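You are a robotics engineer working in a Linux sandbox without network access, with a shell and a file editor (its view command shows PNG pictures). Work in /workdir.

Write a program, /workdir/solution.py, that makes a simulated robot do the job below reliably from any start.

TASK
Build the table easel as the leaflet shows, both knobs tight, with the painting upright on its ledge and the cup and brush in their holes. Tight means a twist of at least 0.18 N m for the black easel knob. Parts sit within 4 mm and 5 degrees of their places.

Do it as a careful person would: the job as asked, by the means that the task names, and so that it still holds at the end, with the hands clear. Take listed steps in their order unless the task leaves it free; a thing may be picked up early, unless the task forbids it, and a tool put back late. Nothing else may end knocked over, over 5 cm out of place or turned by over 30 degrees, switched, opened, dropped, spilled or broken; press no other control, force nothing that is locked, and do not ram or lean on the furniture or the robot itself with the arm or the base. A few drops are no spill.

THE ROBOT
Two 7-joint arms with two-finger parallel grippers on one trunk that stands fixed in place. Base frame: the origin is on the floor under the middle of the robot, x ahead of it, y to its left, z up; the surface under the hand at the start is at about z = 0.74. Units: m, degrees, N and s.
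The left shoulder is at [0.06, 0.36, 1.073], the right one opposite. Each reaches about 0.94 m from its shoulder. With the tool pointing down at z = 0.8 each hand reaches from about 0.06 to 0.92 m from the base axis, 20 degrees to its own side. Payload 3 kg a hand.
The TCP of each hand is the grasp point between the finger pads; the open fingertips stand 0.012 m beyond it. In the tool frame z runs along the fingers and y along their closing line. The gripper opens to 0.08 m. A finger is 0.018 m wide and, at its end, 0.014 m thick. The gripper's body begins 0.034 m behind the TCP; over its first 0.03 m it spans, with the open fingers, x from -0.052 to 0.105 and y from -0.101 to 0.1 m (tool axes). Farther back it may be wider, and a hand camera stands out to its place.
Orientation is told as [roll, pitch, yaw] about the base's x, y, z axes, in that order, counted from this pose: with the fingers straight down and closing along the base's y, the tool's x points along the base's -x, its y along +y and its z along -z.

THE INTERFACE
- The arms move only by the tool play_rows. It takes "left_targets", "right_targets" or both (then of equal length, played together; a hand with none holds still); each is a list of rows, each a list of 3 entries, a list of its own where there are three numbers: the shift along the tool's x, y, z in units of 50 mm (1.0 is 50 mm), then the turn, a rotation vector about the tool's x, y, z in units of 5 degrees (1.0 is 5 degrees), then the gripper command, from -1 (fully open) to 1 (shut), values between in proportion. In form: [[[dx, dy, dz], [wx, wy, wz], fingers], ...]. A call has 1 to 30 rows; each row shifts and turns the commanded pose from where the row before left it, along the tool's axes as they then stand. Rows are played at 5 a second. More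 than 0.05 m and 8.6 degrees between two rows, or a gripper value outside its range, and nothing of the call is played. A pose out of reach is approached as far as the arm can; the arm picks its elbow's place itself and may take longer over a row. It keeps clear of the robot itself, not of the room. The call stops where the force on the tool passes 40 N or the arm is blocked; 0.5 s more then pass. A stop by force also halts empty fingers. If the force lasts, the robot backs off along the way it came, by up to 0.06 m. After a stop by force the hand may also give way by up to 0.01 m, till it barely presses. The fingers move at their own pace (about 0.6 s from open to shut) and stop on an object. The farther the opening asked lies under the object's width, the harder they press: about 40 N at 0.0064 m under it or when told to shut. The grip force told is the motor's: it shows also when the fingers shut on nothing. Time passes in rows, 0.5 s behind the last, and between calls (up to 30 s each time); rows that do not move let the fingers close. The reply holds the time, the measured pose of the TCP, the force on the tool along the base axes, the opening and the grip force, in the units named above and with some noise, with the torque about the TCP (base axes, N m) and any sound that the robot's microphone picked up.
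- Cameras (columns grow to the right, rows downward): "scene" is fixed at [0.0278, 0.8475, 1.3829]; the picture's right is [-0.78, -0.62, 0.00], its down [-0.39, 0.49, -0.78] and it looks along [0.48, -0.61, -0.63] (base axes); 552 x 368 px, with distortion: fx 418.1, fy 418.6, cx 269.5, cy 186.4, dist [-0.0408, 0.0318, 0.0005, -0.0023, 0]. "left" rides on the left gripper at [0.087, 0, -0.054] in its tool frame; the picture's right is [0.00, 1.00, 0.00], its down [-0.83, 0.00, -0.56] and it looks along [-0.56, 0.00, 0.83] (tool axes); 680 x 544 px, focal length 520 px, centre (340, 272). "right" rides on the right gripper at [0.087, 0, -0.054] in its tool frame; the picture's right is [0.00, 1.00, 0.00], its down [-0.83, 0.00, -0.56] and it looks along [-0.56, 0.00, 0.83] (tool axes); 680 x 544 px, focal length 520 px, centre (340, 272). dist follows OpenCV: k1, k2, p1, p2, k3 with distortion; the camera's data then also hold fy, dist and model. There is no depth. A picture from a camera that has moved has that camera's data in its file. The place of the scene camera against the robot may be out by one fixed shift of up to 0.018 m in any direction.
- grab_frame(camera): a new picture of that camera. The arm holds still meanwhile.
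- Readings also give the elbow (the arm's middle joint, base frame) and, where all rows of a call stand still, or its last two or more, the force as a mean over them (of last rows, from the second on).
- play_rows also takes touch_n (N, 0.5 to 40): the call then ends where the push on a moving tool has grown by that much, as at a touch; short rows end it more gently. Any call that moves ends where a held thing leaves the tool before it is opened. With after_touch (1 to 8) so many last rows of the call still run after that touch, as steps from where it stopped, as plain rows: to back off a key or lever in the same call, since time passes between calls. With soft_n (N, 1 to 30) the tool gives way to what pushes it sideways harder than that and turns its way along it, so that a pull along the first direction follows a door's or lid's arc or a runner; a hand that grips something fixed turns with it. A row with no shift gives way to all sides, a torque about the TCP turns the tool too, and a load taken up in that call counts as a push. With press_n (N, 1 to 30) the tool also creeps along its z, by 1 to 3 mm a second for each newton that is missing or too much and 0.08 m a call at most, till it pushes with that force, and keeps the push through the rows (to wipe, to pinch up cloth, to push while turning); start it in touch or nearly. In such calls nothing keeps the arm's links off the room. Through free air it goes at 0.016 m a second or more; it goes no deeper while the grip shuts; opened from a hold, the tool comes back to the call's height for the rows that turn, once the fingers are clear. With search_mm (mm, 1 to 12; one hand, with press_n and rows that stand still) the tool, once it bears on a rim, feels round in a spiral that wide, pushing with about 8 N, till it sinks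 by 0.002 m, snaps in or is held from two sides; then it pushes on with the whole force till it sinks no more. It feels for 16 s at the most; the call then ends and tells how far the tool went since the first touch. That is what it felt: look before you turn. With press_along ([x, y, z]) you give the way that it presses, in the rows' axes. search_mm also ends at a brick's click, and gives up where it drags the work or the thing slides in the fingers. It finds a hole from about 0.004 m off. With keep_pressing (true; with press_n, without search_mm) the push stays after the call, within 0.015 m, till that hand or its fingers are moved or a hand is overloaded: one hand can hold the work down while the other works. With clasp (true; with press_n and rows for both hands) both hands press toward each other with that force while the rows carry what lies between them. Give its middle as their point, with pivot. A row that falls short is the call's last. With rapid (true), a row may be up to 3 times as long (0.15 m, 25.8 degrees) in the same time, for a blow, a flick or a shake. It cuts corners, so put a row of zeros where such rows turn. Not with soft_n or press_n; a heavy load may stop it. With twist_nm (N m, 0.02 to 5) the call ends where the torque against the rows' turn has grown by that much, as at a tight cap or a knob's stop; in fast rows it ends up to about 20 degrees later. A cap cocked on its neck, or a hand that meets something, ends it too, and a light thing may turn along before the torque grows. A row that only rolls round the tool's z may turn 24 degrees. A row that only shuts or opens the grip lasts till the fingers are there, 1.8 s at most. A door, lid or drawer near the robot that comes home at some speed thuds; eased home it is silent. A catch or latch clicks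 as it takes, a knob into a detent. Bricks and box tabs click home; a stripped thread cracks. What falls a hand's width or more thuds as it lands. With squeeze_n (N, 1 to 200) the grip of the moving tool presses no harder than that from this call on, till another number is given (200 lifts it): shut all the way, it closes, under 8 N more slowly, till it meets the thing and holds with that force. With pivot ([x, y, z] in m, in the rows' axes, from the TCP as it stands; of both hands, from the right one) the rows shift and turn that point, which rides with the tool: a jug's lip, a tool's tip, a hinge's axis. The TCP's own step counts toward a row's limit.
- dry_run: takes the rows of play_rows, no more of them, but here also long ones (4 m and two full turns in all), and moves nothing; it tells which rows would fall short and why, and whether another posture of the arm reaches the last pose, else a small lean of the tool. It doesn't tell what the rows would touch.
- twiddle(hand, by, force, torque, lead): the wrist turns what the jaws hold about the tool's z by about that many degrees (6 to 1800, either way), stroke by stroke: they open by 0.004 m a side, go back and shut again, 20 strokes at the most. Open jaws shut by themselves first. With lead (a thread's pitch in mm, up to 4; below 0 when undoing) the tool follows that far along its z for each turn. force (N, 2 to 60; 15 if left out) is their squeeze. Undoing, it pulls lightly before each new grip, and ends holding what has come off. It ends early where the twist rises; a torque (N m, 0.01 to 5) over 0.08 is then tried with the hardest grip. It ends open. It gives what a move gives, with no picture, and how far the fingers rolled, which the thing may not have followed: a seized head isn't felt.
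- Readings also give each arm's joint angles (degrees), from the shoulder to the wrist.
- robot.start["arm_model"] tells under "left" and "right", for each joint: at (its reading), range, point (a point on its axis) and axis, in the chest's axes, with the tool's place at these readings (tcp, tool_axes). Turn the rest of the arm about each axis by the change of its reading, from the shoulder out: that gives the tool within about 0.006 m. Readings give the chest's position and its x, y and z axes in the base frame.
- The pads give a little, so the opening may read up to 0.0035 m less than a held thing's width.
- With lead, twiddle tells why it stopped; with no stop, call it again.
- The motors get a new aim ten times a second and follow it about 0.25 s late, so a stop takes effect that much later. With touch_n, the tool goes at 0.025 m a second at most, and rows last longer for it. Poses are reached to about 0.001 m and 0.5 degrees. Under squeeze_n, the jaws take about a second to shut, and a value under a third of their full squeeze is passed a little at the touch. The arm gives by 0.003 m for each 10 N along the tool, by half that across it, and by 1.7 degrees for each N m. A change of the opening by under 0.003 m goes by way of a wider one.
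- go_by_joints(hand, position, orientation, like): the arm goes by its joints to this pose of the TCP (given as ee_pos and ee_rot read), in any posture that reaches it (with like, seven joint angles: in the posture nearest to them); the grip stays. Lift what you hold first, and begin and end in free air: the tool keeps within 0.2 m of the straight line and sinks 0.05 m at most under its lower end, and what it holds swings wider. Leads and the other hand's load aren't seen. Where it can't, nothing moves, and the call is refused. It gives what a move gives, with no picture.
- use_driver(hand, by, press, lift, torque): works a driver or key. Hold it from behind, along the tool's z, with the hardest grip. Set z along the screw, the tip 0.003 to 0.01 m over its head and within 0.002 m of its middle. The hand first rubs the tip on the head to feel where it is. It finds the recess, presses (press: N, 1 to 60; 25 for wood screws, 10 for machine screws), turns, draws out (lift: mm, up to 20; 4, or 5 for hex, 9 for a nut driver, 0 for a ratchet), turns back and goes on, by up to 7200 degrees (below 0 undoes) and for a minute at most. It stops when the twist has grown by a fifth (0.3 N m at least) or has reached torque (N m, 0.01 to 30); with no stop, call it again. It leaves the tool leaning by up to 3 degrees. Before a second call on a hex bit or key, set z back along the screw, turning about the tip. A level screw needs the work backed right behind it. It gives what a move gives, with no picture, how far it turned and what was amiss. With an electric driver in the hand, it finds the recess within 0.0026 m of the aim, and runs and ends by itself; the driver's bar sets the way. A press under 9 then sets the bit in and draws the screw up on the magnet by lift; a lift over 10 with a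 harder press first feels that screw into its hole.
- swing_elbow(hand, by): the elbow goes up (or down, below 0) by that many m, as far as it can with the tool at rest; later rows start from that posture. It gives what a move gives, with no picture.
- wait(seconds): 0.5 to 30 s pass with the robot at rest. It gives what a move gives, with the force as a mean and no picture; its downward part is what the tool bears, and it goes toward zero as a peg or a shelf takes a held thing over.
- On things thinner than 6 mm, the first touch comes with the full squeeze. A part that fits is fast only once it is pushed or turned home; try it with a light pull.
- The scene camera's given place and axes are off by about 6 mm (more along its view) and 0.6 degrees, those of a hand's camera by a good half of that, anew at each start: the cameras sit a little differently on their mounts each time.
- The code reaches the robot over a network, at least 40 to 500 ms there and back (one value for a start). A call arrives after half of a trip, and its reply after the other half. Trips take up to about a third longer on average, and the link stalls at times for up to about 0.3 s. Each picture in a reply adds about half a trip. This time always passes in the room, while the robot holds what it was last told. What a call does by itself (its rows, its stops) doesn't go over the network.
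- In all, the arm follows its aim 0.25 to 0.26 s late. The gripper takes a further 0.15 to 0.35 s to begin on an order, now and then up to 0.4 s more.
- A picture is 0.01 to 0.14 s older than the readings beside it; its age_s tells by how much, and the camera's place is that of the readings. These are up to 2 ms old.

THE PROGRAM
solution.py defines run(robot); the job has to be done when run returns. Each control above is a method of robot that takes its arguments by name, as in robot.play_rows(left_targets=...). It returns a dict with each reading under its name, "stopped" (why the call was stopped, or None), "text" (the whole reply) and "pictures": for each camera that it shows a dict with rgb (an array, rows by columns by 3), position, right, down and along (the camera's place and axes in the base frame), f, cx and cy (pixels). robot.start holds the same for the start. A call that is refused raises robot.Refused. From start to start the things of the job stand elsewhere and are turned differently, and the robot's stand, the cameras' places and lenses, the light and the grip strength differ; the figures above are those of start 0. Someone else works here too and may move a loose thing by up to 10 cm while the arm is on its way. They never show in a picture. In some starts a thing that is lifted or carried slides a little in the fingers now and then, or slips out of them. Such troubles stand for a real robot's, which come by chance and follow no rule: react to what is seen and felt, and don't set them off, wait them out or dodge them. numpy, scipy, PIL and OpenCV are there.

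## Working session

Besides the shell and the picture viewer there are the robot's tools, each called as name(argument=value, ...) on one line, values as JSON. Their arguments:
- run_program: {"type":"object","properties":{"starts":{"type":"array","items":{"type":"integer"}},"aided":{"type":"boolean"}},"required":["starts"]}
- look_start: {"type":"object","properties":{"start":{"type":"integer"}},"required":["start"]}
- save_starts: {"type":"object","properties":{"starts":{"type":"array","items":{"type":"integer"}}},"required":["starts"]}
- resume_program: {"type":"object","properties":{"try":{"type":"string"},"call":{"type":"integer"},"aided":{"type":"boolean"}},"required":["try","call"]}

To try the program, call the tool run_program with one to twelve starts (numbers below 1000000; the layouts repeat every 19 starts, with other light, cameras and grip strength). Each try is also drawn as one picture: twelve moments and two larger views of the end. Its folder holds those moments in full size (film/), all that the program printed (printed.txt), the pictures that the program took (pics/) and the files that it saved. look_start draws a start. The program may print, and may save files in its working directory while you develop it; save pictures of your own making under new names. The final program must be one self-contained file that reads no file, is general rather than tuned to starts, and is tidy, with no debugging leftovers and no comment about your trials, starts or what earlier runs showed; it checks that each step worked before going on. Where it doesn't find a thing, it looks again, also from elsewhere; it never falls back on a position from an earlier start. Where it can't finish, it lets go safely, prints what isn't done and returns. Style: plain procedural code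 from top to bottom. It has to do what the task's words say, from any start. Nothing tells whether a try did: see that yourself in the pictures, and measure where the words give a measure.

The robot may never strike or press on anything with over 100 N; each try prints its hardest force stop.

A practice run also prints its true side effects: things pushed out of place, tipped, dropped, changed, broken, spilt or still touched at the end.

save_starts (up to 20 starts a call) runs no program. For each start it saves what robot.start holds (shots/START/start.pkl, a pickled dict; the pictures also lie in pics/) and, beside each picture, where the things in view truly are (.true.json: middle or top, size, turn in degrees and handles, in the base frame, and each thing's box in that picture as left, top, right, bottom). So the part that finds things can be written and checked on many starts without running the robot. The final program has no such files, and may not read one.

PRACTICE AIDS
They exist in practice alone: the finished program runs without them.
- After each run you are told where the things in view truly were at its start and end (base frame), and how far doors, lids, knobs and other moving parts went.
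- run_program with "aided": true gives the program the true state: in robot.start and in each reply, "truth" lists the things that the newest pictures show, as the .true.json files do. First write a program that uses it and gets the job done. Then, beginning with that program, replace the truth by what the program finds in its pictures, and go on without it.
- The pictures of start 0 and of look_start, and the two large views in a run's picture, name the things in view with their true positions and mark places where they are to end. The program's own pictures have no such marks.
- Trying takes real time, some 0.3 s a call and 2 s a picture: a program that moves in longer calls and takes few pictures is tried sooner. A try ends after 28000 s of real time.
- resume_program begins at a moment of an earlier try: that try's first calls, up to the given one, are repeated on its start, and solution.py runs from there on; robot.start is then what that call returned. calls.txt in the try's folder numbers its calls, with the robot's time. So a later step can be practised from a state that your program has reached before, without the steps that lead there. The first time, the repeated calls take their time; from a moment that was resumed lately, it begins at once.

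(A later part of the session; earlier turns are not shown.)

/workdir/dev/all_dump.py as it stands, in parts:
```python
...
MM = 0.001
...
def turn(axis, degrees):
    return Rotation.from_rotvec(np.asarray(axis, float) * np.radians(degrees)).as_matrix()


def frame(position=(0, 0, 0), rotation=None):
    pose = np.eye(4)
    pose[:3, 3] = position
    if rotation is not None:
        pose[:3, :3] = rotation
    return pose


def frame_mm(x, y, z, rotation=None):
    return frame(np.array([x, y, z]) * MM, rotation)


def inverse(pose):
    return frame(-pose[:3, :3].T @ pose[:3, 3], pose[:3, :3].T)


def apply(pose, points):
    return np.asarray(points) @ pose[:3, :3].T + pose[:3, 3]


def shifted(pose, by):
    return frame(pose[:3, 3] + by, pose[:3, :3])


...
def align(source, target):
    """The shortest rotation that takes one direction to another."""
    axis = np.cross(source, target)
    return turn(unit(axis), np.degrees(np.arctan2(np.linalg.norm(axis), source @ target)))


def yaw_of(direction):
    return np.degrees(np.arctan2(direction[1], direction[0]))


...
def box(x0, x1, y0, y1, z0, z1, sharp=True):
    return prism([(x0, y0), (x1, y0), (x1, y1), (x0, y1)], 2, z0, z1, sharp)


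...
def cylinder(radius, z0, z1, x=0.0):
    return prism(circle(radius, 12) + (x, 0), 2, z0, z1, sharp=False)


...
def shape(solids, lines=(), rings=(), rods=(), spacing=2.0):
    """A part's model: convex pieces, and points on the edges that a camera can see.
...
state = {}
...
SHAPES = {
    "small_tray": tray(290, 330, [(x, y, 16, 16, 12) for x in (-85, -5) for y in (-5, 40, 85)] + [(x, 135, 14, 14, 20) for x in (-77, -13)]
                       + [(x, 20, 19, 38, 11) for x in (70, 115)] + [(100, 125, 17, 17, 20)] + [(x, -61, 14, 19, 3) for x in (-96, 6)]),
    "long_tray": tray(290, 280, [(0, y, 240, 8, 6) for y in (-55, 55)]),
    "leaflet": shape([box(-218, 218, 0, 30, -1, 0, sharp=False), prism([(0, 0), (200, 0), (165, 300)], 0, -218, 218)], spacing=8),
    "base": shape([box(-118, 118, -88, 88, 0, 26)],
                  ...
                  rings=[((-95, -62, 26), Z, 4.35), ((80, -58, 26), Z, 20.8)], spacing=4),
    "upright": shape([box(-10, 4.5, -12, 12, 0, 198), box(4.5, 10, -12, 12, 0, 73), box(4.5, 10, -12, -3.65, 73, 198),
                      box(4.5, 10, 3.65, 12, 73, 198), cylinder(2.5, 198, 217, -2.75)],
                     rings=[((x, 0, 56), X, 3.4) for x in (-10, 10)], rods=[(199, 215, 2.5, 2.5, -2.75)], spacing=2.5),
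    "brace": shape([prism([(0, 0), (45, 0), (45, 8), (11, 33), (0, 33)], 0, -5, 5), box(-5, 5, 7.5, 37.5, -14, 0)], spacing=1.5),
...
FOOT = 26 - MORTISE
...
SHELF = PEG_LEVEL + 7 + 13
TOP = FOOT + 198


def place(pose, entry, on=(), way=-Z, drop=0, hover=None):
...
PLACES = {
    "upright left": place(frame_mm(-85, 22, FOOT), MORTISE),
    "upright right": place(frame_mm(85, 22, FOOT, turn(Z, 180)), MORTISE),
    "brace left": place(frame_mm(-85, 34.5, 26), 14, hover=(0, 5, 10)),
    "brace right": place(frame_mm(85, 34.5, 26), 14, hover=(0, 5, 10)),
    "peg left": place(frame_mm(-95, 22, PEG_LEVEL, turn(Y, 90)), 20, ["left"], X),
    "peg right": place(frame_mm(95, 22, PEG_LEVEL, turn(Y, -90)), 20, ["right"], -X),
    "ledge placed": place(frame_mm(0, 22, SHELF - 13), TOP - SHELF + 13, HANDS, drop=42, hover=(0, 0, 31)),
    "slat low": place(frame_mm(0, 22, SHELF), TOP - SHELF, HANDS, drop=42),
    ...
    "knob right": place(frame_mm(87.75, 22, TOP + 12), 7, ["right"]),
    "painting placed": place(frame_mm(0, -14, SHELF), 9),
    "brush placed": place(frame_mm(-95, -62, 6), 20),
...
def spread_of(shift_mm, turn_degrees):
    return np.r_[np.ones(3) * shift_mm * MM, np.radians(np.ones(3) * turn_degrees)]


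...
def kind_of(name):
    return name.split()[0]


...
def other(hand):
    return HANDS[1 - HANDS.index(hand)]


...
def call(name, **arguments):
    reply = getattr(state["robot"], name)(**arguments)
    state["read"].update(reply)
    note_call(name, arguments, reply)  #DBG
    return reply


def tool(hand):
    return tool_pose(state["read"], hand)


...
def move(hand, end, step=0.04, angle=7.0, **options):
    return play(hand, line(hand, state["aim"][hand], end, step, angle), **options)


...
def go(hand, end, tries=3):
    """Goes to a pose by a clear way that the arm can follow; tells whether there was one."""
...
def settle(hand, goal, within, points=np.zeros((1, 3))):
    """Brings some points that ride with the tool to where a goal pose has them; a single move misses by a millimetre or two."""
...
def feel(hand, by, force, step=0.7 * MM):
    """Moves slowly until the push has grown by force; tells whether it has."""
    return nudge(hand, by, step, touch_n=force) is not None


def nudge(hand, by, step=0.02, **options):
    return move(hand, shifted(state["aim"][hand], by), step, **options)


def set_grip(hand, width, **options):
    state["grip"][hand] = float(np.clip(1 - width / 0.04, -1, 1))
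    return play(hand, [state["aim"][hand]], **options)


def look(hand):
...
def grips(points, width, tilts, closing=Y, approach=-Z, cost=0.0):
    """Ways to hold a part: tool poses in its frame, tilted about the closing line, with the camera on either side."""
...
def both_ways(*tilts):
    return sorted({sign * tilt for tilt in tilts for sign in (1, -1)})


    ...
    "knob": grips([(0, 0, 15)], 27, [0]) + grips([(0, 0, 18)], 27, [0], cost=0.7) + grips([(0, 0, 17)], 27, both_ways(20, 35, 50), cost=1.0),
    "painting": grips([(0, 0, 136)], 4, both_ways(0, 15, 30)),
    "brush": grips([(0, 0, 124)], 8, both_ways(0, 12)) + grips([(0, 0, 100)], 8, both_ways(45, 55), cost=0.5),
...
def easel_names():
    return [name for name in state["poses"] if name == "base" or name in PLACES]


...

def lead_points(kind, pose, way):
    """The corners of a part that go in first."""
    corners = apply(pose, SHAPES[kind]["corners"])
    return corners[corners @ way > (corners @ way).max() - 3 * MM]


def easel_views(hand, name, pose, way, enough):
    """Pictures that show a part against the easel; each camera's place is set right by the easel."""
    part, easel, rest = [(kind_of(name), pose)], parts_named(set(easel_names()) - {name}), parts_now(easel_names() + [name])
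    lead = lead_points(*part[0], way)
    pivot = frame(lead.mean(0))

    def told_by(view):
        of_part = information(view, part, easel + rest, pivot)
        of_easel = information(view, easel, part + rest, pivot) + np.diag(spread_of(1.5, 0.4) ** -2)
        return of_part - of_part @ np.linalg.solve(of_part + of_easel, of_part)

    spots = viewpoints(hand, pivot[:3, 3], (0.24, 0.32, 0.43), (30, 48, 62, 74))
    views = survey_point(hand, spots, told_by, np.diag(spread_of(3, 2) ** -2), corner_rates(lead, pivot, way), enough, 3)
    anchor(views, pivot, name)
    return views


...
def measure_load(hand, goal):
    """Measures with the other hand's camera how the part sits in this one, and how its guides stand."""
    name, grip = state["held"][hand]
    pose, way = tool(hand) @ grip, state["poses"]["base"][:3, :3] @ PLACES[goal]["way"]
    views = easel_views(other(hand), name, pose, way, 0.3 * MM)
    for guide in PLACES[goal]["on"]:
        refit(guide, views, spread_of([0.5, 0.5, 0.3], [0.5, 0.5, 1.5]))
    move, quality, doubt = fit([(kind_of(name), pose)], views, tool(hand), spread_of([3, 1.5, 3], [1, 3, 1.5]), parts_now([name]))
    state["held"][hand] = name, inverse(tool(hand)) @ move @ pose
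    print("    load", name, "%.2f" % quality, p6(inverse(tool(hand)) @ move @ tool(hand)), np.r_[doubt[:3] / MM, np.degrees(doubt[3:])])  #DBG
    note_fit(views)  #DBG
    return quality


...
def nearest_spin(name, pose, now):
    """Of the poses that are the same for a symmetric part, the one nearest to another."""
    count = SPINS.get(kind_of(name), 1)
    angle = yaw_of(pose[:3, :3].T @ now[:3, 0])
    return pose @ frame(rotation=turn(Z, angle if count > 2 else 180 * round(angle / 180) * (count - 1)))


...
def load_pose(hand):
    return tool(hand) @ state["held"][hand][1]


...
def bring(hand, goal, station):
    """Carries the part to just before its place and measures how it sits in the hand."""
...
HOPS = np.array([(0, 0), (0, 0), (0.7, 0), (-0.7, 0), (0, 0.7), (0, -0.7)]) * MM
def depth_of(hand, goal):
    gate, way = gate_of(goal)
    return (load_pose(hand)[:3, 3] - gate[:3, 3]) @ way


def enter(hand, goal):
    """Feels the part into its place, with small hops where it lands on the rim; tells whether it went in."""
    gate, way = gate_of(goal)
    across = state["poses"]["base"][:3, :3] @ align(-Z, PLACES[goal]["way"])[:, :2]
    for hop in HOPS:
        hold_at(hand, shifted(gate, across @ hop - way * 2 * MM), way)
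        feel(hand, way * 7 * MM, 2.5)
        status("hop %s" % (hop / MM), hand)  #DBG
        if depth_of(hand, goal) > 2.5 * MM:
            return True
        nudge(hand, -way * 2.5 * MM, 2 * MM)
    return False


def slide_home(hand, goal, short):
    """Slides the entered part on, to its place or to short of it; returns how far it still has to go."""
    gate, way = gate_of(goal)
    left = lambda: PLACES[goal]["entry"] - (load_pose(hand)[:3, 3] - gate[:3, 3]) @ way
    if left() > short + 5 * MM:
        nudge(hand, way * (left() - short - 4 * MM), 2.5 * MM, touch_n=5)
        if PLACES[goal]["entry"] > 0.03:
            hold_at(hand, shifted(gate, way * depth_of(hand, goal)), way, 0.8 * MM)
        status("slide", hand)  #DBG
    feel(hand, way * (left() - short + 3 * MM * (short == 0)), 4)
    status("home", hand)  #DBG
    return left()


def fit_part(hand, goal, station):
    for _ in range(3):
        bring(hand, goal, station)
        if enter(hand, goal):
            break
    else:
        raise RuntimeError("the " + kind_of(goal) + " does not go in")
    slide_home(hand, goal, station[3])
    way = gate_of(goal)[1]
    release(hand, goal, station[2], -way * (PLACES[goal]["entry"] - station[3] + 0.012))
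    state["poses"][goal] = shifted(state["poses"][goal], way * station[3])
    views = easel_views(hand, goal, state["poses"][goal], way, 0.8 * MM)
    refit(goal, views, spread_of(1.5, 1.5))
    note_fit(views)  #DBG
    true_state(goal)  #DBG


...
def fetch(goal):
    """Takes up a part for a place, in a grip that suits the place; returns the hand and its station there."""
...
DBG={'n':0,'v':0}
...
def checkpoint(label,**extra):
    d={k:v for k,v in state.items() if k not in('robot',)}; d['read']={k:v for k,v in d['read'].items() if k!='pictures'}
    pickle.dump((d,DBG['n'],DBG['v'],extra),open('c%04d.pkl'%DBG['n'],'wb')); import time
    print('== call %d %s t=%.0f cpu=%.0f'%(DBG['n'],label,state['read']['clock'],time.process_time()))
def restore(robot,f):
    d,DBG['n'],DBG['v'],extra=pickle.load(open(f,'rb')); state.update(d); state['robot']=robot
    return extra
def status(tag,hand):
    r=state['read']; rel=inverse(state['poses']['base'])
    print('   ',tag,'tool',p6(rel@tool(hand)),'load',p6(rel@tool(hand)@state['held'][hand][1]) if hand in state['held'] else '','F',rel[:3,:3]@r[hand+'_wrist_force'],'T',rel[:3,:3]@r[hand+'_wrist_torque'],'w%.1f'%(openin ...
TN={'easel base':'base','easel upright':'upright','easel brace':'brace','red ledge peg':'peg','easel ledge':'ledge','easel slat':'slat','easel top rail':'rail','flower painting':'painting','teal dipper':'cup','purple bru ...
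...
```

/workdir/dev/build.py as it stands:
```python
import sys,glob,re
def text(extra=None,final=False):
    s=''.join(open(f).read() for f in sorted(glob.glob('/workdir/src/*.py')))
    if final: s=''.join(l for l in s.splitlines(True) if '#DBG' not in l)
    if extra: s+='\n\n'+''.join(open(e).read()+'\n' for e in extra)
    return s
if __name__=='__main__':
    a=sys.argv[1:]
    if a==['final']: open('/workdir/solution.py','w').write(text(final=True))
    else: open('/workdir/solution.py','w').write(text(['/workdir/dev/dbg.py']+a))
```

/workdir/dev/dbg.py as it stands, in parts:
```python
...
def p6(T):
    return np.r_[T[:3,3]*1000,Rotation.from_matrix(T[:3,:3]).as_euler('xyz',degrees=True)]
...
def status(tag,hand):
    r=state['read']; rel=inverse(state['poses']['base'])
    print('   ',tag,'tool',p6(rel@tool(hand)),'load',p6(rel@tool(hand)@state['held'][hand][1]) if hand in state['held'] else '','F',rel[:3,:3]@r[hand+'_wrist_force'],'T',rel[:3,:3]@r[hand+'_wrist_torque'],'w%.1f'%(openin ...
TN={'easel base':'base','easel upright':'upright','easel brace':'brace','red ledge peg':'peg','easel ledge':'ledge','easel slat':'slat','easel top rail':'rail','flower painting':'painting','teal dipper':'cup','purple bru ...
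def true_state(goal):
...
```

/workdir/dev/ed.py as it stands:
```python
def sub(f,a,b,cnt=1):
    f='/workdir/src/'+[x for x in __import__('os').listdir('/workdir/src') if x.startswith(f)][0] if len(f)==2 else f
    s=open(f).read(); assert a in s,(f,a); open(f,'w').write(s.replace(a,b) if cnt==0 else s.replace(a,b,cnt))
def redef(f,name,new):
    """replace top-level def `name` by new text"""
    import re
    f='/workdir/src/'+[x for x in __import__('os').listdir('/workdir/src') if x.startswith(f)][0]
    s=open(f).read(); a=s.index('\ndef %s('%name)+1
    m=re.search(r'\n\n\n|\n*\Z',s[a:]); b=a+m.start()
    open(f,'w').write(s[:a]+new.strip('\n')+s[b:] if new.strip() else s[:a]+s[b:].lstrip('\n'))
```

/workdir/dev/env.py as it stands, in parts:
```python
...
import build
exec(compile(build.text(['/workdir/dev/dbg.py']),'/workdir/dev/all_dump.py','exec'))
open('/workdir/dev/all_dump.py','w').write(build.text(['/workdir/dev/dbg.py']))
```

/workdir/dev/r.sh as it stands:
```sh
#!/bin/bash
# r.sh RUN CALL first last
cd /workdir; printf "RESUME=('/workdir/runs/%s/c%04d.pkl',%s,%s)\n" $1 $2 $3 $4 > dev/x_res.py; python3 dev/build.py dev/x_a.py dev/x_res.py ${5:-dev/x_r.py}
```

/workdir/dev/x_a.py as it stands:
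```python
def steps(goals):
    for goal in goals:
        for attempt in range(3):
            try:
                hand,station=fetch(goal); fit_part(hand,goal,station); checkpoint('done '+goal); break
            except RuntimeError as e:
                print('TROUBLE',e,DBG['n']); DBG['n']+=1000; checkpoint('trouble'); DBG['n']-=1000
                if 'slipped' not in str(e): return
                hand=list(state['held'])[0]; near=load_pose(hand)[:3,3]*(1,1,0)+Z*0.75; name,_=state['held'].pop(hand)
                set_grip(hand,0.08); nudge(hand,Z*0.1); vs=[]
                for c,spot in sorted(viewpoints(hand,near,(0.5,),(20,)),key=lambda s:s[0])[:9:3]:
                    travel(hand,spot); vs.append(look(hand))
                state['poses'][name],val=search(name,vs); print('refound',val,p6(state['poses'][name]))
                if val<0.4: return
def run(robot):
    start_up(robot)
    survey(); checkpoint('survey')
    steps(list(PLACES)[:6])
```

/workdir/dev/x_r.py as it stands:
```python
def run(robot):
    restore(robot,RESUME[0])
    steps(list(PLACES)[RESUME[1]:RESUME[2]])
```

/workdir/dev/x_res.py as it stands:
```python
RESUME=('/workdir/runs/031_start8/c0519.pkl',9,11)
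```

```bash
cd /workdir/dev; export OMP_NUM_THREADS=1 OPENBLAS_NUM_THREADS=1; python3 - <<'E'
from ed import *
sub('20','''shape([box(-10, 4.5, -12, 12, 0, 198), box(4.5, 10, -12, 12, 0, 73), box(4.5, 10, -12, -3.65, 73, 198),
                      box(4.5, 10, 3.65, 12, 73, 198), cylinder(2.5, 198, 217, -2.75)],''','''shape([box(-10, 4, -12, 12, 0, 198), box(4, 10, -12, 12, 0, 73), box(4, 10, -12, -3.65, 73, 198),
                      box(4, 10, 3.65, 12, 73, 198), cylinder(2.6, 198, 217, -2)],''')
sub('20','rods=[(199, 215, 2.5, 2.5, -2.75)]','rods=[(199, 215, 2.6, 2.6, -2)]')
sub('20','87.75','87',0)
redef('20','place','''
def place(pose, entry, on=(), way=-Z, drop=0, hover=None, tips=0):
    """A part's place on the base: its pose, how far before that it enters, the uprights that guide it, which way
    it goes in, how far it may slide by itself, where it waits first, and how far it tips forward when let go."""
    return {"pose": pose, "entry": entry * MM, "on": ["upright " + side for side in on], "way": way, "drop": drop * MM,
            "hover": (-12 * way if hover is None else np.array(hover)) * MM, "tips": frame(rotation=turn(X, tips))}
''')
sub('20','drop=42, hover=(0, 0, 31))','drop=42, hover=(0, 0, 31), tips=3)')
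sub('20','place(frame_mm(0, -14, SHELF), 9)','place(frame_mm(0, -14, SHELF - 2, turn(X, -4)), 9, tips=-5)')
sub('60','"painting": grips([(0, 0, 136)], 4, both_ways(0, 15, 30)),','"painting": grips([(0, 0, 152), (0, 0, 153.5)], 4, [0]),')
redef('70','lead_points','''
def lead_points(goal):
    """The corners of a part that go in first, in its own frame."""
    corners = SHAPES[kind_of(goal)]["corners"]
    ahead = corners @ PLACES[goal]["pose"][:3, :3].T @ PLACES[goal]["way"]
    return corners[ahead > ahead.max() - 3 * MM]
''')
sub('70','def easel_views(hand, name, pose, way, enough):','def easel_views(hand, name, goal, pose, enough):')
sub('70','    lead = lead_points(*part[0], way)\n','    lead, way = apply(pose, lead_points(goal)), state["poses"]["base"][:3, :3] @ PLACES[goal]["way"]\n')
sub('70','''    pose, way = tool(hand) @ grip, state["poses"]["base"][:3, :3] @ PLACES[goal]["way"]
    views = easel_views(other(hand), name, pose, way, 0.3 * MM)''','''    pose = tool(hand) @ grip
    views = easel_views(other(hand), name, goal, pose, 0.3 * MM)''')
sub('70','spread_of([0.5, 0.5, 0.3], [0.5, 0.5, 1.5])','spread_of([0.4, 0.4, 0.01], [0.6, 0.6, 1.5])')
redef('80','gate_of','''
def guide_moves(goal):
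    """For each upright that guides a part, the move from its place on the base to where it stands."""
    return [state["poses"][guide] @ inverse(PLACES[guide]["pose"]) for guide in PLACES[goal]["on"]] or [state["poses"]["base"]]


def gate_of(goal):
    """The pose at which a part enters its place, as its guides stand, and the way in."""
    place, moves = PLACES[goal], guide_moves(goal)
    gate = shifted(place["pose"], -place["way"] * place["entry"])
    if len(moves) == 1:
        return moves[0] @ gate, moves[0][:3, :3] @ place["way"]
    ends = [apply(move @ gate, end) for move, end in zip(moves, ENDS)]
    return frame(np.mean(ends, axis=0), turn(Z, yaw_of(ends[1] - ends[0]))), -Z


def mouths_of(goal):
    """The poses from which a part enters. One that spans both uprights goes in aslant, one end after the other;
    the first end then draws its upright along."""
    (gate, way), moves = gate_of(goal), guide_moves(goal)
    if len(moves) == 1:
        return [gate]
    aslant, nominal = gate @ frame(rotation=turn(Y, -2.4)), shifted(PLACES[goal]["pose"], PLACES[goal]["entry"] * Z)
    shifts = [apply(move @ nominal, end) - apply(aslant, end) for move, end in zip(moves, ENDS)]
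    return [shifted(aslant, shift - (kind_of(goal) == "slat") * gate[:3, 0] * (gate[:3, 0] @ shift)) for shift in shifts]
''')
sub('20','TOP = FOOT + 198\n','TOP = FOOT + 198\nENDS = np.array([(-87, 0, 0), (87, 0, 0)]) * MM\n')
redef('80','hold_at','''
def hold_at(hand, goal, pose, within=0.45 * MM):
    """Brings the part in a hand to a pose close by, minding most the end that goes in first."""
    grip = state["held"][hand][1]
    settle(hand, nearest_spin(goal, pose, load_pose(hand)) @ inverse(grip), within, apply(grip, lead_points(goal)))
''')
redef('80','enter','''
def enter(hand, goal):
    """Feels the part into its place, with small hops where it lands on the rim; tells whether it went in."""
    way = gate_of(goal)[1]
    across = state["poses"]["base"][:3, :3] @ align(-Z, PLACES[goal]["way"])[:, :2]
    for mouth in mouths_of(goal):
        for hop in HOPS:
            hold_at(hand, goal, shifted(mouth, across @ hop - way * 2 * MM))
            feel(hand, way * 7.5 * MM, 1.5)
            status("hop %s" % (hop / MM), hand)  #DBG
            if (load_pose(hand) - mouth)[:3, 3] @ way > 3 * MM:
                break
            nudge(hand, -way * 2.5 * MM, 2 * MM)
        else:
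            nudge(hand, -way * 0.012, 3 * MM)
            return False
    return True
''')
redef('80','slide_home','''
def slide_home(hand, goal, short):
    """Slides the entered part on, to its place or to short of it; returns how far it still has to go."""
    gate, way = gate_of(goal)
    left = lambda: PLACES[goal]["entry"] - depth_of(hand, goal)
    if len(PLACES[goal]["on"]) == 2:
        hold_at(hand, goal, shifted(gate, way * depth_of(hand, goal)), 0.8 * MM)
    if left() > short + 5 * MM:
        nudge(hand, way * (left() - short - 4 * MM), 2.5 * MM, touch_n=4)
        if PLACES[goal]["entry"] > 0.03:
            hold_at(hand, goal, shifted(gate, way * depth_of(hand, goal)), 0.8 * MM)
        status("slide", hand)  #DBG
    feel(hand, way * (left() - short + 3 * MM * (short == 0)), 4)
    status("home", hand)  #DBG
    return left()
''')
sub('80','''    state["poses"][goal] = shifted(state["poses"][goal], way * station[3])
    views = easel_views(hand, goal, state["poses"][goal], way, 0.8 * MM)''','''    state["poses"][goal] = shifted(state["poses"][goal], way * station[3]) @ PLACES[goal]["tips"]
    views = easel_views(hand, goal, goal, state["poses"][goal], 0.8 * MM)''')
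E
cat > x_k.py <<'E'
def snap():
    for n in easel_names():
        if n in PLACES: state['poses'][n][2,3]=(state['poses']['base']@PLACES[n]['pose'])[2,3]
def run(robot):
    restore(robot,RESUME[0]); snap()
    steps(list(PLACES)[RESUME[1]:RESUME[2]])
    goal='knob left'
    hand,station=fetch(goal); bring(hand,goal,station); checkpoint('knob brought')
    print(enter(hand,goal)); checkpoint('knob entered')
E
cd ..; dev/r.sh 032_start8 597 10 11 dev/x_k.py
```

```text
(no output)
```

resume_program(try="032_start8", call=597, aided=true)

```text
start 8: the program crashed; ended at 1623 s after 199 calls; force stops 0; side effects: easel rail is still touched; picture: runs/033_start8/film.png
truly, at the start (base frame, m): easel base middle [0.489, 0.207, 0.753], turned 5.0 degrees; easel upright middle [0.526, 0.648, 0.762], turned 5.0 degrees; easel brace middle [0.555, -0.13, 0.77], turned -90.0 degrees; red ledge peg middle [0.474, 0.026, 0.753], turned 0.0 degrees; easel upright middle [0.524, 0.596, 0.762], turned 5.0 degrees; easel brace middle [0.555, -0.175, 0.77], turned -90.0 degrees; red ledge peg middle [0.474, -0.056, 0.753], turned -180.0 degrees; easel ledge middle [0.447, 0.512, 0.769], turned 168.0 degrees; easel slat middle [0.53, -0.015, 0.765], turned -90.0 degrees; easel slat middle [0.575, -0.015, 0.765], turned -90.0 degrees; easel slat middle [0.62, -0.015, 0.765], turned -90.0 degrees; easel top rail middle [0.512, 0.428, 0.758], turned -3.0 degrees; flower painting middle [0.67, -0.015, 0.821], turned -90.0 degrees; teal dipper middle [0.537, -0.261, 0.757], turned 37.0 degrees; purple brush middle [0.66, -0.16, 0.823], turned -90.0 degrees; black easel knob middle [0.418, -0.216, 0.75], turned -127.0 degrees
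truly, at the end (base frame, m): easel base middle [0.489, 0.207, 0.753], turned 5.0 degrees; easel upright middle [0.574, 0.237, 0.855], turned -175.0 degrees; easel brace middle [0.4, 0.257, 0.776], turned 5.0 degrees; easel upright middle [0.403, 0.222, 0.854], turned 5.0 degrees; easel brace middle [0.569, 0.272, 0.776], turned 5.0 degrees; easel ledge middle [0.489, 0.217, 0.824], turned 5.0 degrees; easel slat middle [0.487, 0.229, 0.842], turned 5.0 degrees; easel slat middle [0.491, 0.229, 0.92], turned 5.0 degrees; easel slat middle [0.488, 0.229, 0.881], turned -175.0 degrees; easel top rail middle [0.439, -0.169, 0.848], turned -120.0 degrees; flower painting middle [0.67, -0.015, 0.821], turned -90.0 degrees; teal dipper middle [0.537, -0.261, 0.757], turned 37.0 degrees; purple brush middle [0.66, -0.16, 0.823], turned -90.0 degrees; black easel knob middle [0.676, 0.186, 0.747], turned -23.0 degrees; small parts board middle [0.535, -0.06, 0.754], turned -90.0 degrees
d rail 0.89 [ 0.14  1.16  0.26  0.85 -0.28 -0.2 ] [0.14 0.21 0.11 0.23 0.07 0.14]
    hop [0. 0.] tool [ 20.22  22.07 238.68 177.53 -12.85 179.93] load [ -1.74  22.88 220.76  -0.3    2.47 179.82] F [-0.38  0.24 -0.9 ] T [ 0.03 -0.02  0.02] w27.1  []
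    hop [0. 0.] tool [ 25.11  21.72 236.59 177.53 -12.75 179.93] load [  3.19  22.53 218.62  -0.3    2.57 179.82] F [-0.46 -0.66  0.1 ] T [-0.02 -0.08  0.03] w27.1 by as much as was asked; the c []
    hop [0. 0.] tool [ 24.91  21.74 236.59 177.53 -12.75 179.93] load [  2.99  22.55 218.62  -0.3    2.57 179.82] F [ 0.54 -0.65  0.3 ] T [-0.01 -0.04  0.01] w27.1 by as much as was asked; the c []
    hop [0.7 0. ] tool [ 25.47  21.28 236.49 177.53 -12.75 179.93] load [  3.55  22.1  218.52  -0.3    2.57 179.82] F [-0.57  0.35 -0.8 ] T [-0.   -0.05 -0.02] w27.1 by as much as was asked; the c []
    hop [-0.7  0. ] tool [ 23.72  21.95 236.59 177.53 -12.65 179.93] load [  1.83  22.76 218.58  -0.3    2.67 179.82] F [ 0.48 -0.25  0.3 ] T [0.02 0.01 0.  ] w27.1 by as much as was asked; the c []
    hop [0.  0.7] tool [  24.58   22.47  236.59  177.53  -12.55 -179.57] load [   2.71   23.09  218.54   -0.3     2.77 -179.68] F [ 0.23 -0.73  1.7 ] T [ 0.   -0.07  0.01] w27.1 by as much as was asked; the c []
    hop [ 0.  -0.7] tool [ 25.87  21.24 236.59 178.03 -12.65 179.93] load [  3.98  21.86 218.58   0.19   2.67 179.95] F [-0.58  0.25 -0.  ] T [ 0.02 -0.01  0.  ] w27.1 by as much as was asked; the c []
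TROUBLE the rail does not go in 789
== call 1789 trouble t=1606 cpu=9
    view 110 48 doubt 0.85
    view 111 47 doubt 0.72
    look_at knob 2 0.00 [-0. -0. -0.  0. -0. -0.]
  plan inf knob 2 left [  0.   0.  15. 180.   0. 180.]  drop 0
Traceback (most recent call last):
  File "solution.py", line 1642, in run
    hand,station=fetch(goal); bring(hand,goal,station); checkpoint('knob brought')
                 ~~~~~^^^^^^
  File "solution.py", line 1515, in fetch
    pick(hand, name, grip, start)
    ~~~~^^^^^^^^^^^^^^^^^^^^^^^^^
  File "solution.py", line 1304, in pick
    travel(hand, shifted(at, 0.04 * Z))
                 ~~~~~~~^^^^^^^^^^^^^^
  File "solution.py", line 41, in shifted
    return frame(pose[:3, 3] + by, pose[:3, :3])
                 ~~~~^^^^^^^
TypeError: 'NoneType' object is not subscriptable
```

```bash
cd /workdir; grep -v "anchor\|view " runs/033_start8/printed.txt | cut -c1-170 | head -36
```

```text
    look_at rail 1.00 [-0.61 -0.05 -0.26  0.63 -0.14 -0.06]
  plan 0.2 rail left [-20.   0.  15. 180. -15.   0.]  drop 0
    pick rail width 27.1 [-0.73 -0.01 -0.2  -0.01  0.01  0.33] dz 2.1 5.0
    refit upright left 0.92 [ 0.26  0.01  0.01 -0.04 -0.72  0.32]
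    refit upright right 0.96 [ 0.11 -0.44  0.   -0.34 -0.32  0.18]
    load rail 0.94 [ 0.08 -0.08  2.33  0.8   0.36  0.5 ] [0.14 0.2  0.09 0.21 0.06 0.12]
    hop [0. 0.] tool [ 17.14  22.61 238.87 178.92 -12.26 179.89] load [ -3.36  22.5  221.04  -0.22   2.47 179.75] F [ 0.48 -0.25  0.1 ] T [ 0.    0.01 -0.01] w27.1  []
    hop [0. 0.] tool [ 21.84  21.27 236.27 178.82 -12.16 179.89] load [  1.37  21.2  218.4   -0.32   2.57 179.73] F [ 0.44 -0.64  0.6 ] T [ 0.02 -0.05 -0.01] w27.1 by as 
    hop [0. 0.] tool [ 22.38  21.72 236.17 178.82 -12.26 179.89] load [  1.88  21.65 218.34  -0.32   2.47 179.73] F [-0.43 -0.36 -0.7 ] T [-0.02 -0.03 -0.04] w27.1 by as 
    hop [0.7 0. ] tool [ 22.42  21.02 236.17 178.82 -12.16 179.89] load [  1.95  20.95 218.3   -0.32   2.57 179.73] F [0.04 0.4  0.1 ] T [-0.01 -0.07 -0.02] w27.1 by as m
    hop [-0.7  0. ] tool [ 20.64  21.28 235.97 178.82 -12.16 179.89] load [  0.17  21.21 218.1   -0.32   2.57 179.73] F [-0.82 -0.13  0.2 ] T [-0.01 -0.01 -0.01] w27.1 by
    hop [0.  0.7] tool [ 21.87  22.67 236.18 178.82 -12.26 179.89] load [  1.37  22.6  218.34  -0.32   2.47 179.73] F [-0.65 -0.54 -0.1 ] T [-0.02 -0.09 -0.01] w27.1 by a
    hop [ 0.  -0.7] tool [ 20.88  21.76 236.17 178.82 -12.26 179.89] load [  0.38  21.69 218.34  -0.32   2.47 179.73] F [0.13 0.29 0.1 ] T [-0.   -0.02 -0.01] w27.1 by as
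    refit upright left 0.96 [ 0.12 -0.1   0.01 -0.12 -0.65  0.01]
    refit upright right 0.92 [ 0.33 -0.31  0.   -0.19 -0.57 -0.15]
    load rail 0.92 [ 1.33 -0.25  0.31  0.38 -0.3   0.14] [0.13 0.19 0.1  0.23 0.07 0.13]
    hop [0. 0.] tool [  18.6    22.16  239.08  178.63  -12.66 -179.97] load [ -3.02  21.55 221.57  -0.11   2.38 179.78] F [-0.18  0.22 -0.8 ] T [0.   0.01 0.01] w27.1  []
    hop [0. 0.] tool [  23.36   22.54  236.58  178.63  -12.66 -179.97] load [  1.73  21.92 219.08  -0.11   2.38 179.78] F [-0.28  0.23 -0.2 ] T [-0.   -0.04 -0.02] w27.1 
    hop [0. 0.] tool [  22.76   22.59  236.48  178.63  -12.56 -179.87] load [  1.17  21.94 218.94  -0.11   2.48 179.88] F [-0.77 -0.73  1.  ] T [-0.02 -0.05 -0.01] w27.1 
    hop [0.7 0. ] tool [  24.99   22.79  236.48  178.63  -12.56 -179.87] load [  3.4   22.14 218.94  -0.11   2.48 179.88] F [-0.81 -0.03  0.3 ] T [ 0.   -0.09  0.02] w27.
    hop [-0.7  0. ] tool [  22.6    21.9   236.58  178.63  -12.56 -179.87] load [  1.01  21.25 219.04  -0.11   2.48 179.88] F [ 0.24 -0.62 -0.  ] T [ 0.05 -0.05  0.01] w2
    hop [0.  0.7] tool [  23.1    22.96  236.48  178.63  -12.56 -179.87] load [  1.5   22.31 218.94  -0.11   2.48 179.88] F [-0.96 -0.62  0.7 ] T [-0.03 -0.04  0.01] w27.
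    hop [ 0.  -0.7] tool [  23.36   22.54  236.68  178.63  -12.56 -179.87] load [  1.77  21.88 219.14  -0.11   2.48 179.88] F [0.31 0.07 1.2 ] T [ 0.02 -0.05 -0.  ] w27.1
    refit upright left 0.95 [-0.13 -0.27  0.   -0.2  -0.54 -0.16]
    refit upright right 0.95 [ 0.46 -0.04  0.    0.05 -0.89 -0.2 ]
    load rail 0.89 [ 0.14  1.16  0.26  0.85 -0.28 -0.2 ] [0.14 0.21 0.11 0.23 0.07 0.14]
    hop [0. 0.] tool [ 20.22  22.07 238.68 177.53 -12.85 179.93] load [ -1.74  22.88 220.76  -0.3    2.47 179.82] F [-0.38  0.24 -0.9 ] T [ 0.03 -0.02  0.02] w27.1  []
    hop [0. 0.] tool [ 25.11  21.72 236.59 177.53 -12.75 179.93] load [  3.19  22.53 218.62  -0.3    2.57 179.82] F [-0.46 -0.66  0.1 ] T [-0.02 -0.08  0.03] w27.1 by as 
    hop [0. 0.] tool [ 24.91  21.74 236.59 177.53 -12.75 179.93] load [  2.99  22.55 218.62  -0.3    2.57 179.82] F [ 0.54 -0.65  0.3 ] T [-0.01 -0.04  0.01] w27.1 by as 
    hop [0.7 0. ] tool [ 25.47  21.28 236.49 177.53 -12.75 179.93] load [  3.55  22.1  218.52  -0.3    2.57 179.82] F [-0.57  0.35 -0.8 ] T [-0.   -0.05 -0.02] w27.1 by a
    hop [-0.7  0. ] tool [ 23.72  21.95 236.59 177.53 -12.65 179.93] load [  1.83  22.76 218.58  -0.3    2.67 179.82] F [ 0.48 -0.25  0.3 ] T [0.02 0.01 0.  ] w27.1 by as
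    hop [0.  0.7] tool [  24.58   22.47  236.59  177.53  -12.55 -179.57] load [   2.71   23.09  218.54   -0.3     2.77 -179.68] F [ 0.23 -0.73  1.7 ] T [ 0.   -0.07  0.01
    hop [ 0.  -0.7] tool [ 25.87  21.24 236.59 178.03 -12.65 179.93] load [  3.98  21.86 218.58   0.19   2.67 179.95] F [-0.58  0.25 -0.  ] T [ 0.02 -0.01  0.  ] w27.1 by
TROUBLE the rail does not go in 789
== call 1789 trouble t=1606 cpu=9
    look_at knob 2 0.00 [-0. -0. -0.  0. -0. -0.]
```

```bash
cd /workdir/dev; export OMP_NUM_THREADS=1 OPENBLAS_NUM_THREADS=1; python3 - <<'E'
from ed import *
sub('80','''    for mouth in mouths_of(goal):
        for hop in HOPS:
''','''    for end, mouth in enumerate(mouths_of(goal)):
        if end and kind_of(goal) == "rail":
            mouth = draw_together(hand, goal, mouth)
        for hop in HOPS:
''')
sub('80','def enter(hand, goal):','''def draw_together(hand, goal, mouth):
    """The ledge's weight spreads the uprights: the rail, on one stud, pushes them along until they resist.
    Returns the pose at which its other hole is then over the other stud."""
    along = state["poses"]["base"][:3, 0]
    hold_at(hand, goal, shifted(mouth, 2 * MM * Z), 0.8 * MM)
    feel(hand, 0.013 * along, 2)
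    status("drawn", hand)  #DBG
    return shifted(mouth, along * ((load_pose(hand) - mouth)[:3, 3] @ along - 2.5 * MM))


def enter(hand, goal):''')
sub('80','''    if len(PLACES[goal]["on"]) == 2:
        hold_at(hand, goal, shifted(gate, way * depth_of(hand, goal)), 0.8 * MM)
''','''    if kind_of(goal) == "rail":
        gate = shifted(state["poses"]["base"] @ PLACES[goal]["pose"], -way * PLACES[goal]["entry"])
    if len(PLACES[goal]["on"]) == 2:
        hold_at(hand, goal, shifted(gate, way * depth_of(hand, goal)), 0.8 * MM)
''')
sub('/workdir/dev/x_k.py',"    goal='knob left'\n","    goal='knob left'\n    if state['held']: return\n")
sub('/workdir/dev/dbg.py',"(r.get('stopped') or '')[-100:][:30],[l for l in r['text'].split('\\n') if 'sound' in l or 'hear' in l or 'search' in l])","'STOP' if r.get('stopped') else '',*[l for l in r['text'].split('\\n') if 'sound' in l or 'hear' in l or 'search' in l])")
sub('/workdir/dev/dbg.py',"print('   ',tag,'tool',p6(rel@tool(hand)),'load',","print('   ',tag,")
E
cd ..; dev/r.sh 032_start8 597 10 11 dev/x_k.py
```

```text
(no output)
```

resume_program(try="032_start8", call=597, aided=true)

```text
start 8: the program ran to its end; ended at 1529 s after 117 calls; force stops 0; side effects: easel knob0 is still touched; picture: runs/034_start8/film.png
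truly, at the start (base frame, m): easel base middle [0.489, 0.207, 0.753], turned 5.0 degrees; easel upright middle [0.526, 0.648, 0.762], turned 5.0 degrees; easel brace middle [0.555, -0.13, 0.77], turned -90.0 degrees; red ledge peg middle [0.474, 0.026, 0.753], turned 0.0 degrees; easel upright middle [0.524, 0.596, 0.762], turned 5.0 degrees; easel brace middle [0.555, -0.175, 0.77], turned -90.0 degrees; red ledge peg middle [0.474, -0.056, 0.753], turned -180.0 degrees; easel ledge middle [0.447, 0.512, 0.769], turned 168.0 degrees; easel slat middle [0.53, -0.015, 0.765], turned -90.0 degrees; easel slat middle [0.575, -0.015, 0.765], turned -90.0 degrees; easel slat middle [0.62, -0.015, 0.765], turned -90.0 degrees; easel top rail middle [0.512, 0.428, 0.758], turned -3.0 degrees; flower painting middle [0.67, -0.015, 0.821], turned -90.0 degrees; teal dipper middle [0.537, -0.261, 0.757], turned 37.0 degrees; purple brush middle [0.66, -0.16, 0.823], turned -90.0 degrees; black easel knob middle [0.418, -0.216, 0.75], turned -127.0 degrees
truly, at the end (base frame, m): easel base middle [0.489, 0.207, 0.753], turned 5.0 degrees; easel upright middle [0.572, 0.237, 0.855], turned -175.0 degrees; easel brace middle [0.4, 0.257, 0.776], turned 5.0 degrees; easel upright middle [0.402, 0.221, 0.869], turned 5.0 degrees; easel brace middle [0.569, 0.272, 0.776], turned 5.0 degrees; easel ledge middle [0.489, 0.217, 0.832], turned 5.0 degrees; easel slat middle [0.487, 0.229, 0.849], turned 5.0 degrees; easel slat middle [0.487, 0.229, 0.927], turned 5.0 degrees; easel slat middle [0.487, 0.229, 0.888], turned -175.0 degrees; easel top rail middle [0.487, 0.229, 0.958], turned 5.0 degrees; flower painting middle [0.67, -0.015, 0.821], turned -90.0 degrees; teal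 dipper middle [0.537, -0.261, 0.757], turned 37.0 degrees; black easel knob middle [0.4, 0.221, 0.983], turned -148.0 degrees; black easel knob middle [0.676, 0.186, 0.747], turned -23.0 degrees; small parts board middle [0.535, -0.06, 0.754], turned -90.0 degrees; long parts board middle [0.517, 0.536, 0.746], turned -93.0 degrees
ght 0.94 [ 0.16 -0.49  0.   -0.35 -0.36  0.01]
    load rail 0.93 [0.1  0.07 1.71 0.83 0.29 0.03] [0.13 0.2  0.09 0.21 0.06 0.12]
    hop [0. 0.] [ -3.34  22.7  220.36  -0.01   2.73 179.83] F [ 0.02  0.2  -0.9 ] T [-0.   -0.    0.01] w27.1 
    drawn [ 13.66  21.02 219.91   0.18   2.33 179.78] F [-0.96  0.49  0.4 ] T [0.   0.05 0.05] w27.1 STOP
    hop [0. 0.] [ 11.21  22.46 215.08   0.18   2.43 179.78] F [-0.33 -0.37 -1.4 ] T [ 0.03 -0.02  0.01] w27.1 
    slide [ -0.14  22.33 207.24  -0.3    0.03 179.86] F [ 0.75  0.54 -0.1 ] T [-0.03 -0.03 -0.02] w27.1 
    home [ -0.2   22.5  205.15  -0.2   -0.27 179.88] F [-0.66  0.46 -0.7 ] T [-0.04 -0.01 -0.02] w27.1 STOP
    view 104 131 doubt 0.58
    anchor 104 0.88 0.91 [ 2.12 -0.    0.29] [ 1.1   0.59 -0.13 -0.28  0.43 -0.01]
    refit rail placed 0.99 [ -0.05   0.78  -2.29   0.78   0.93 178.91]
    TRUE rail placed [-1.07  0.18  0.  ] yaw 0.0 tilt 0 base err [-1.17 -1.18  0.43]
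== call 654 done rail placed t=1442 cpu=7
    view 105 48 doubt 0.85
    view 106 47 doubt 0.72
    look_at knob 2 0.63 [ 1.51  1.72  2.36  4.2  -1.62 -0.53]
  plan 2.3 knob 2 left [  0.   0.  18. 180.   0. 180.]  drop 0
    pick knob 2 width 27.1 [-0.34  0.04  0.53  0.17 -0.13  0.01] dz 0.2 3.0
    view 107 10 doubt 1.77
    view 108 9 doubt 0.89
    view 109 8 doubt 0.85
    anchor 107 0.78 0.90 [-0.85  0.01 -0.23] [ 1.57  0.34  0.48 -0.24  0.63  0.4 ]
    anchor 108 0.78 0.76 [-0.85  0.01 -0.23] [-0.4  -1.92 -0.1  -0.02 -0.49 -0.33]
    anchor 109 0.78 0.85 [-0.85  0.01 -0.23] [-0.75  0.62 -0.43 -0.46 -0.52 -0.42]
    refit upright left 0.94 [-0.02  0.01  0.   -0.45  0.17 -0.31]
    load knob 2 0.58 [-0.29 -0.67 -0.14 -0.01 -0.79 -0.01] [0.57 0.43 0.43 0.94 1.95 1.5 ]
== call 682 knob brought t=1493 cpu=11
    hop [0. 0.] [-86.49  23.96 223.28  -0.39  -0.41 -29.87] F [-0.52 -0.15 -1.2 ] T [-0.02  0.07 -0.03] w27.1 STOP
    hop [0. 0.] [-86.49  23.86 223.28  -0.39  -0.41 -29.87] F [ 0.65 -0.56 -0.1 ] T [-0.03 -0.01 -0.  ] w27.1 STOP
    hop [0.7 0. ] [-85.27  23.59 223.28  -0.34  -0.19 -29.87] F [-0.77  0.37 -0.6 ] T [0.04 0.13 0.  ] w27.1 STOP
    hop [-0.7  0. ] [-87.41  23.67 223.28  -0.29  -0.39 -29.87] F [ 0.93  0.32 -0.1 ] T [ 0.02 -0.04 -0.  ] w27.1 STOP
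    hop [0.  0.7] [-86.49  23.96 223.48  -0.39  -0.41 -29.87] F [-0.4   0.04 -0.5 ] T [-0.01 -0.01 -0.02] w27.1 STOP
    hop [ 0.  -0.7] [-87.07  23.04 223.17  -0.29  -0.39 -29.87] F [-0.26  0.43  0.  ] T [0.02 0.01 0.01] w27.1 STOP
False
== call 714 knob entered t=1529 cpu=11
```

```bash
cd /workdir/dev; cat > x_k.py <<'E'
def tz(kind):
    tr=state['read'].get('truth') or []; tr=tr['things'] if isinstance(tr,dict) else tr
    return [(t['centre'],t['yaw'],t['tilt']) for t in tr if TN.get(t['name'])==kind]
def run(robot):
    restore(robot,RESUME[0]); goal='knob left'; hand=list(state['held'])[0]
    gate,way=gate_of(goal)
    hold_at(hand,goal,shifted(gate,-way*2*MM)); feel(hand,way*7*MM,2); status('touch',hand)
    for k in range(6):
        r=call('twiddle',hand=hand,by=720,lead=0.8,torque=0.3); print(r['text'][:600] if k<2 or r['stopped'] else r['text'][:200]); print('stopped:',r['stopped']); status('tw',hand)
        look(hand); print(tz('knob'))
        if r['stopped']: break
E
cd ..; dev/r.sh 034_start8 682 10 11 dev/x_k.py
```

```text
(no output)
```

resume_program(try="034_start8", call=682, aided=true)

```text
start 8: the program ran to its end; ended at 1817 s after 18 calls; force stops 0; side effects: none; picture: runs/035_start8/film.png
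truly, at the start (base frame, m): easel base middle [0.489, 0.207, 0.753], turned 5.0 degrees; easel upright middle [0.526, 0.648, 0.762], turned 5.0 degrees; easel brace middle [0.555, -0.13, 0.77], turned -90.0 degrees; red ledge peg middle [0.474, 0.026, 0.753], turned 0.0 degrees; easel upright middle [0.524, 0.596, 0.762], turned 5.0 degrees; easel brace middle [0.555, -0.175, 0.77], turned -90.0 degrees; red ledge peg middle [0.474, -0.056, 0.753], turned -180.0 degrees; easel ledge middle [0.447, 0.512, 0.769], turned 168.0 degrees; easel slat middle [0.53, -0.015, 0.765], turned -90.0 degrees; easel slat middle [0.575, -0.015, 0.765], turned -90.0 degrees; easel slat middle [0.62, -0.015, 0.765], turned -90.0 degrees; easel top rail middle [0.512, 0.428, 0.758], turned -3.0 degrees; flower painting middle [0.67, -0.015, 0.821], turned -90.0 degrees; teal dipper middle [0.537, -0.261, 0.757], turned 37.0 degrees; purple brush middle [0.66, -0.16, 0.823], turned -90.0 degrees; black easel knob middle [0.418, -0.216, 0.75], turned -127.0 degrees
truly, at the end (base frame, m): easel base middle [0.489, 0.207, 0.753], turned 5.0 degrees; easel upright middle [0.573, 0.237, 0.855], turned -175.0 degrees; easel brace middle [0.4, 0.257, 0.776], turned 5.0 degrees; easel upright middle [0.403, 0.221, 0.855], turned 5.0 degrees; easel brace middle [0.569, 0.272, 0.776], turned 5.0 degrees; easel ledge middle [0.489, 0.217, 0.824], turned 5.0 degrees; easel slat middle [0.488, 0.229, 0.841], turned 5.0 degrees; easel slat middle [0.488, 0.229, 0.919], turned 6.0 degrees; easel slat middle [0.488, 0.229, 0.88], turned -175.0 degrees; easel top rail middle [0.488, 0.23, 0.95], turned 5.0 degrees; flower painting middle [0.67, -0.015, 0.821], turned -90.0 degrees; black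 easel knob middle [0.401, 0.221, 0.963], turned 178.0 degrees; black easel knob middle [0.676, 0.186, 0.747], turned -23.0 degrees; small parts board middle [0.535, -0.06, 0.754], turned -90.0 degrees; long parts board middle [0.517, 0.536, 0.746], turned -93.0 degrees
9, 47.8, -68.9]
left_elbow: [0.0349, 0.4262, 1.3964]
right_ee_pos: [0.3376, -0.6817, 1.2017]
right_ee_rot: [-0.2, 0.3, 0.5]
right_wrist_force: [0.1, 0.4, 0.3]
right_mean force: [0.03, 0.25, -0.02]
right_wrist_torque: [0.01, -0.02, -0.01]
right_grip_width: 0.0183
right_gripper_force: 0.0
right_joint a
stopped: None
    tw [-86.9   23.86 220.31  -0.85   0.91 -30.27] F [-0.09  0.11 -0.2 ] T [ 0.02 -0.01 -0.02] w42.6 
[([0.4, 0.221, 0.965], -136.0, 0), ([0.676, 0.186, 0.747], -23.0, 0)]
clock: 1661.3
left_ee_pos: [0.4, 0.2217, 0.9747]
left_ee_rot: [-2.1, 0.0, -100.1]
left_wrist_force: [-0.8, 0.1, 0.1]
left_mean force: [0.12, 0.13, -0.02]
left_wrist_torque: [-0.03, 0.01, 0.01]
left_gr
stopped: None
    tw [-87.28  24.13 217.84  -1.03   1.59 -30.37] F [-0.79  0.17  0.1 ] T [-0.03  0.01  0.01] w41.2 
[([0.401, 0.221, 0.963], -136.0, 0), ([0.676, 0.186, 0.747], -23.0, 0)]
clock: 1723.1
left_ee_pos: [0.3999, 0.2208, 0.9748]
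left_ee_rot: [-2.8, -0.2, -99.4]
left_wrist_force: [0.9, 0.5, -0.2]
left_mean force: [-0.1, -0.04, 0.0]
left_wrist_torque: [-0.01, 0.01, -0.01]
left
stopped: None
    tw [-87.69  23.22 217.96  -1.4    2.21 -29.69] F [ 0.94  0.42 -0.2 ] T [-0.01  0.01 -0.01] w40.8 
[([0.401, 0.221, 0.963], -176.0, 0), ([0.676, 0.186, 0.747], -23.0, 0)]
clock: 1786.5
left_ee_pos: [0.4006, 0.2204, 0.9739]
left_ee_rot: [-2.9, -0.1, -98.2]
left_wrist_force: [0.0, -0.2, 0.1]
left_mean force: [-0.21, 0.05, 0.05]
left_wrist_torque: [-0.01, 0.02, 0.02]
left
stopped: None
    tw [-87.06  22.75 217.06  -1.33   2.33 -28.48] F [-0.02 -0.2   0.1 ] T [-0.01  0.02  0.02] w42.2 
[([0.401, 0.221, 0.963], -179.0, 0), ([0.676, 0.186, 0.747], -23.0, 0)]
clock: 1816.8
left_ee_pos: [0.3996, 0.221, 0.9742]
left_ee_rot: [-0.4, -2.9, 179.2]
left_wrist_force: [0.0, -0.3, 0.8]
left_mean force: [-0.05, 0.0, 0.1]
left_wrist_torque: [0.01, 0.0, -0.03]
left_grip_width: 0.0418
left_gripper_force: 0.1
left_joint angles: [55.8, -26.3, -35.3, 156.1, -18.5, 50.3, -144.6]
left_elbow: [0.0516, 0.4535, 1.3855]
right_ee_pos: [0.3376, -0.6817, 1.2017]
right_ee_rot: [-0.2, 0.3, 0.5]
right_wrist_force: [0.3, -0.3, 0.6]
right_mean force: [0.15, -0.13, -0.04]
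right_wrist_torque: [0.05, 0.0, 0.01]
right_grip_width: 0.0183
right_gripper_force: 0.1
right_joint angles: [
stopped: the twist at the wrist rose to the torque asked for
    tw [ -86.46   24.36  217.3    -3.46   -0.73 -111.05] F [-0.03 -0.3   0.8 ] T [ 0.01 -0.   -0.03] w41.8 STOP
[([0.401, 0.221, 0.963], 178.0, 0), ([0.676, 0.186, 0.747], -23.0, 0)]
```

```bash
cd /workdir
python3 - <<'E'
import re
t=open('runs/035_start8/texts.txt').read().split('## ')
for b in t:
    if 'roll' in b or 'twist' in b or 'stroke' in b:
        print([l for l in b.split('\n') if not l.startswith(('left_','right_','chest'))])
E
cat runs/035_start8/calls.txt | tail -20 | cut -c1-150
```

```text
['689', 'clock: 1552.0', 'fingers rolled: 720.0', 'strokes: 6', '']
['691', 'clock: 1607.8', 'fingers rolled: 720.0', 'strokes: 6', '']
['693', 'clock: 1661.3', 'fingers rolled: 720.0', 'strokes: 6', '']
['695', 'clock: 1723.1', 'fingers rolled: 720.0', 'strokes: 6', '']
['697', 'clock: 1786.5', 'fingers rolled: 720.0', 'strokes: 6', '']
['699', 'clock: 1816.8', 'fingers rolled: 259.0', 'strokes: 4', 'stopped: the twist at the wrist rose to the torque asked for', '']
681 1487.9 s dry_run
682 1492.6 s play_rows
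683 1493.7 s play_rows
684 1494.7 s play_rows
685 1495.6 s play_rows
686 1496.5 s play_rows
687 1497.5 s play_rows
688 1499.0 s play_rows
689 1552.0 s twiddle
690 1552.2 s grab_frame
691 1607.8 s twiddle
692 1608.1 s grab_frame
693 1661.3 s twiddle
694 1661.5 s grab_frame
695 1723.1 s twiddle
696 1723.4 s grab_frame
697 1786.5 s twiddle
698 1786.7 s grab_frame
699 1816.8 s twiddle
700 1817.1 s grab_frame
```

```bash
cd /workdir/dev; cat > x_k.py <<'E'
import time
def tz(kind):
    tr=state['read'].get('truth') or []; tr=tr['things'] if isinstance(tr,dict) else tr
    return [(t['centre'],t['yaw'],t['tilt']) for t in tr if TN.get(t['name'])==kind]
def mean(hand):
    call('wait',seconds=1.0); return np.array(state['read'][hand+'_mean force'])
def run(robot):
    restore(robot,RESUME[0]); goal='knob left'; hand=list(state['held'])[0]
    gate,way=gate_of(goal); print(p6(inverse(state['poses']['base'])@gate))
    for off in (3,2.2,1.6,1.1,0.6,0):
        hold_at(hand,goal,shifted(gate,-way*2*MM+X*off*MM)); f0=mean(hand); feel(hand,way*7*MM,2); status('touch %g'%off,hand)
        nudge(hand,Z*3.5*MM,MM); f1=mean(hand); status('pull',hand); print(f0,f1)
        if f1[2]-f0[2]<-0.6: break
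    feel(hand,way*7*MM,2); status('touch',hand)
    for k in range(3):
        t=time.time(); r=call('twiddle',hand=hand,by=1800,lead=1.2,torque=0.28,force=40); print(r['fingers rolled'],r['strokes'],r['stopped'],r['clock'],time.time()-t); status('tw',hand)
        look(hand); print(tz('knob'))
        if r['stopped']: break
    state['aim'][hand]=tool(hand); set_grip(hand,0)
    for k in range(10):
        move(hand,state['aim'][hand]@frame(rotation=turn(Z,-0.7))); print(state['read'][hand+'_wrist_torque'],state['read'][hand+'_ee_rot'])
E
cd ..; dev/r.sh 034_start8 682 10 11 dev/x_k.py
```

```text
(no output)
```

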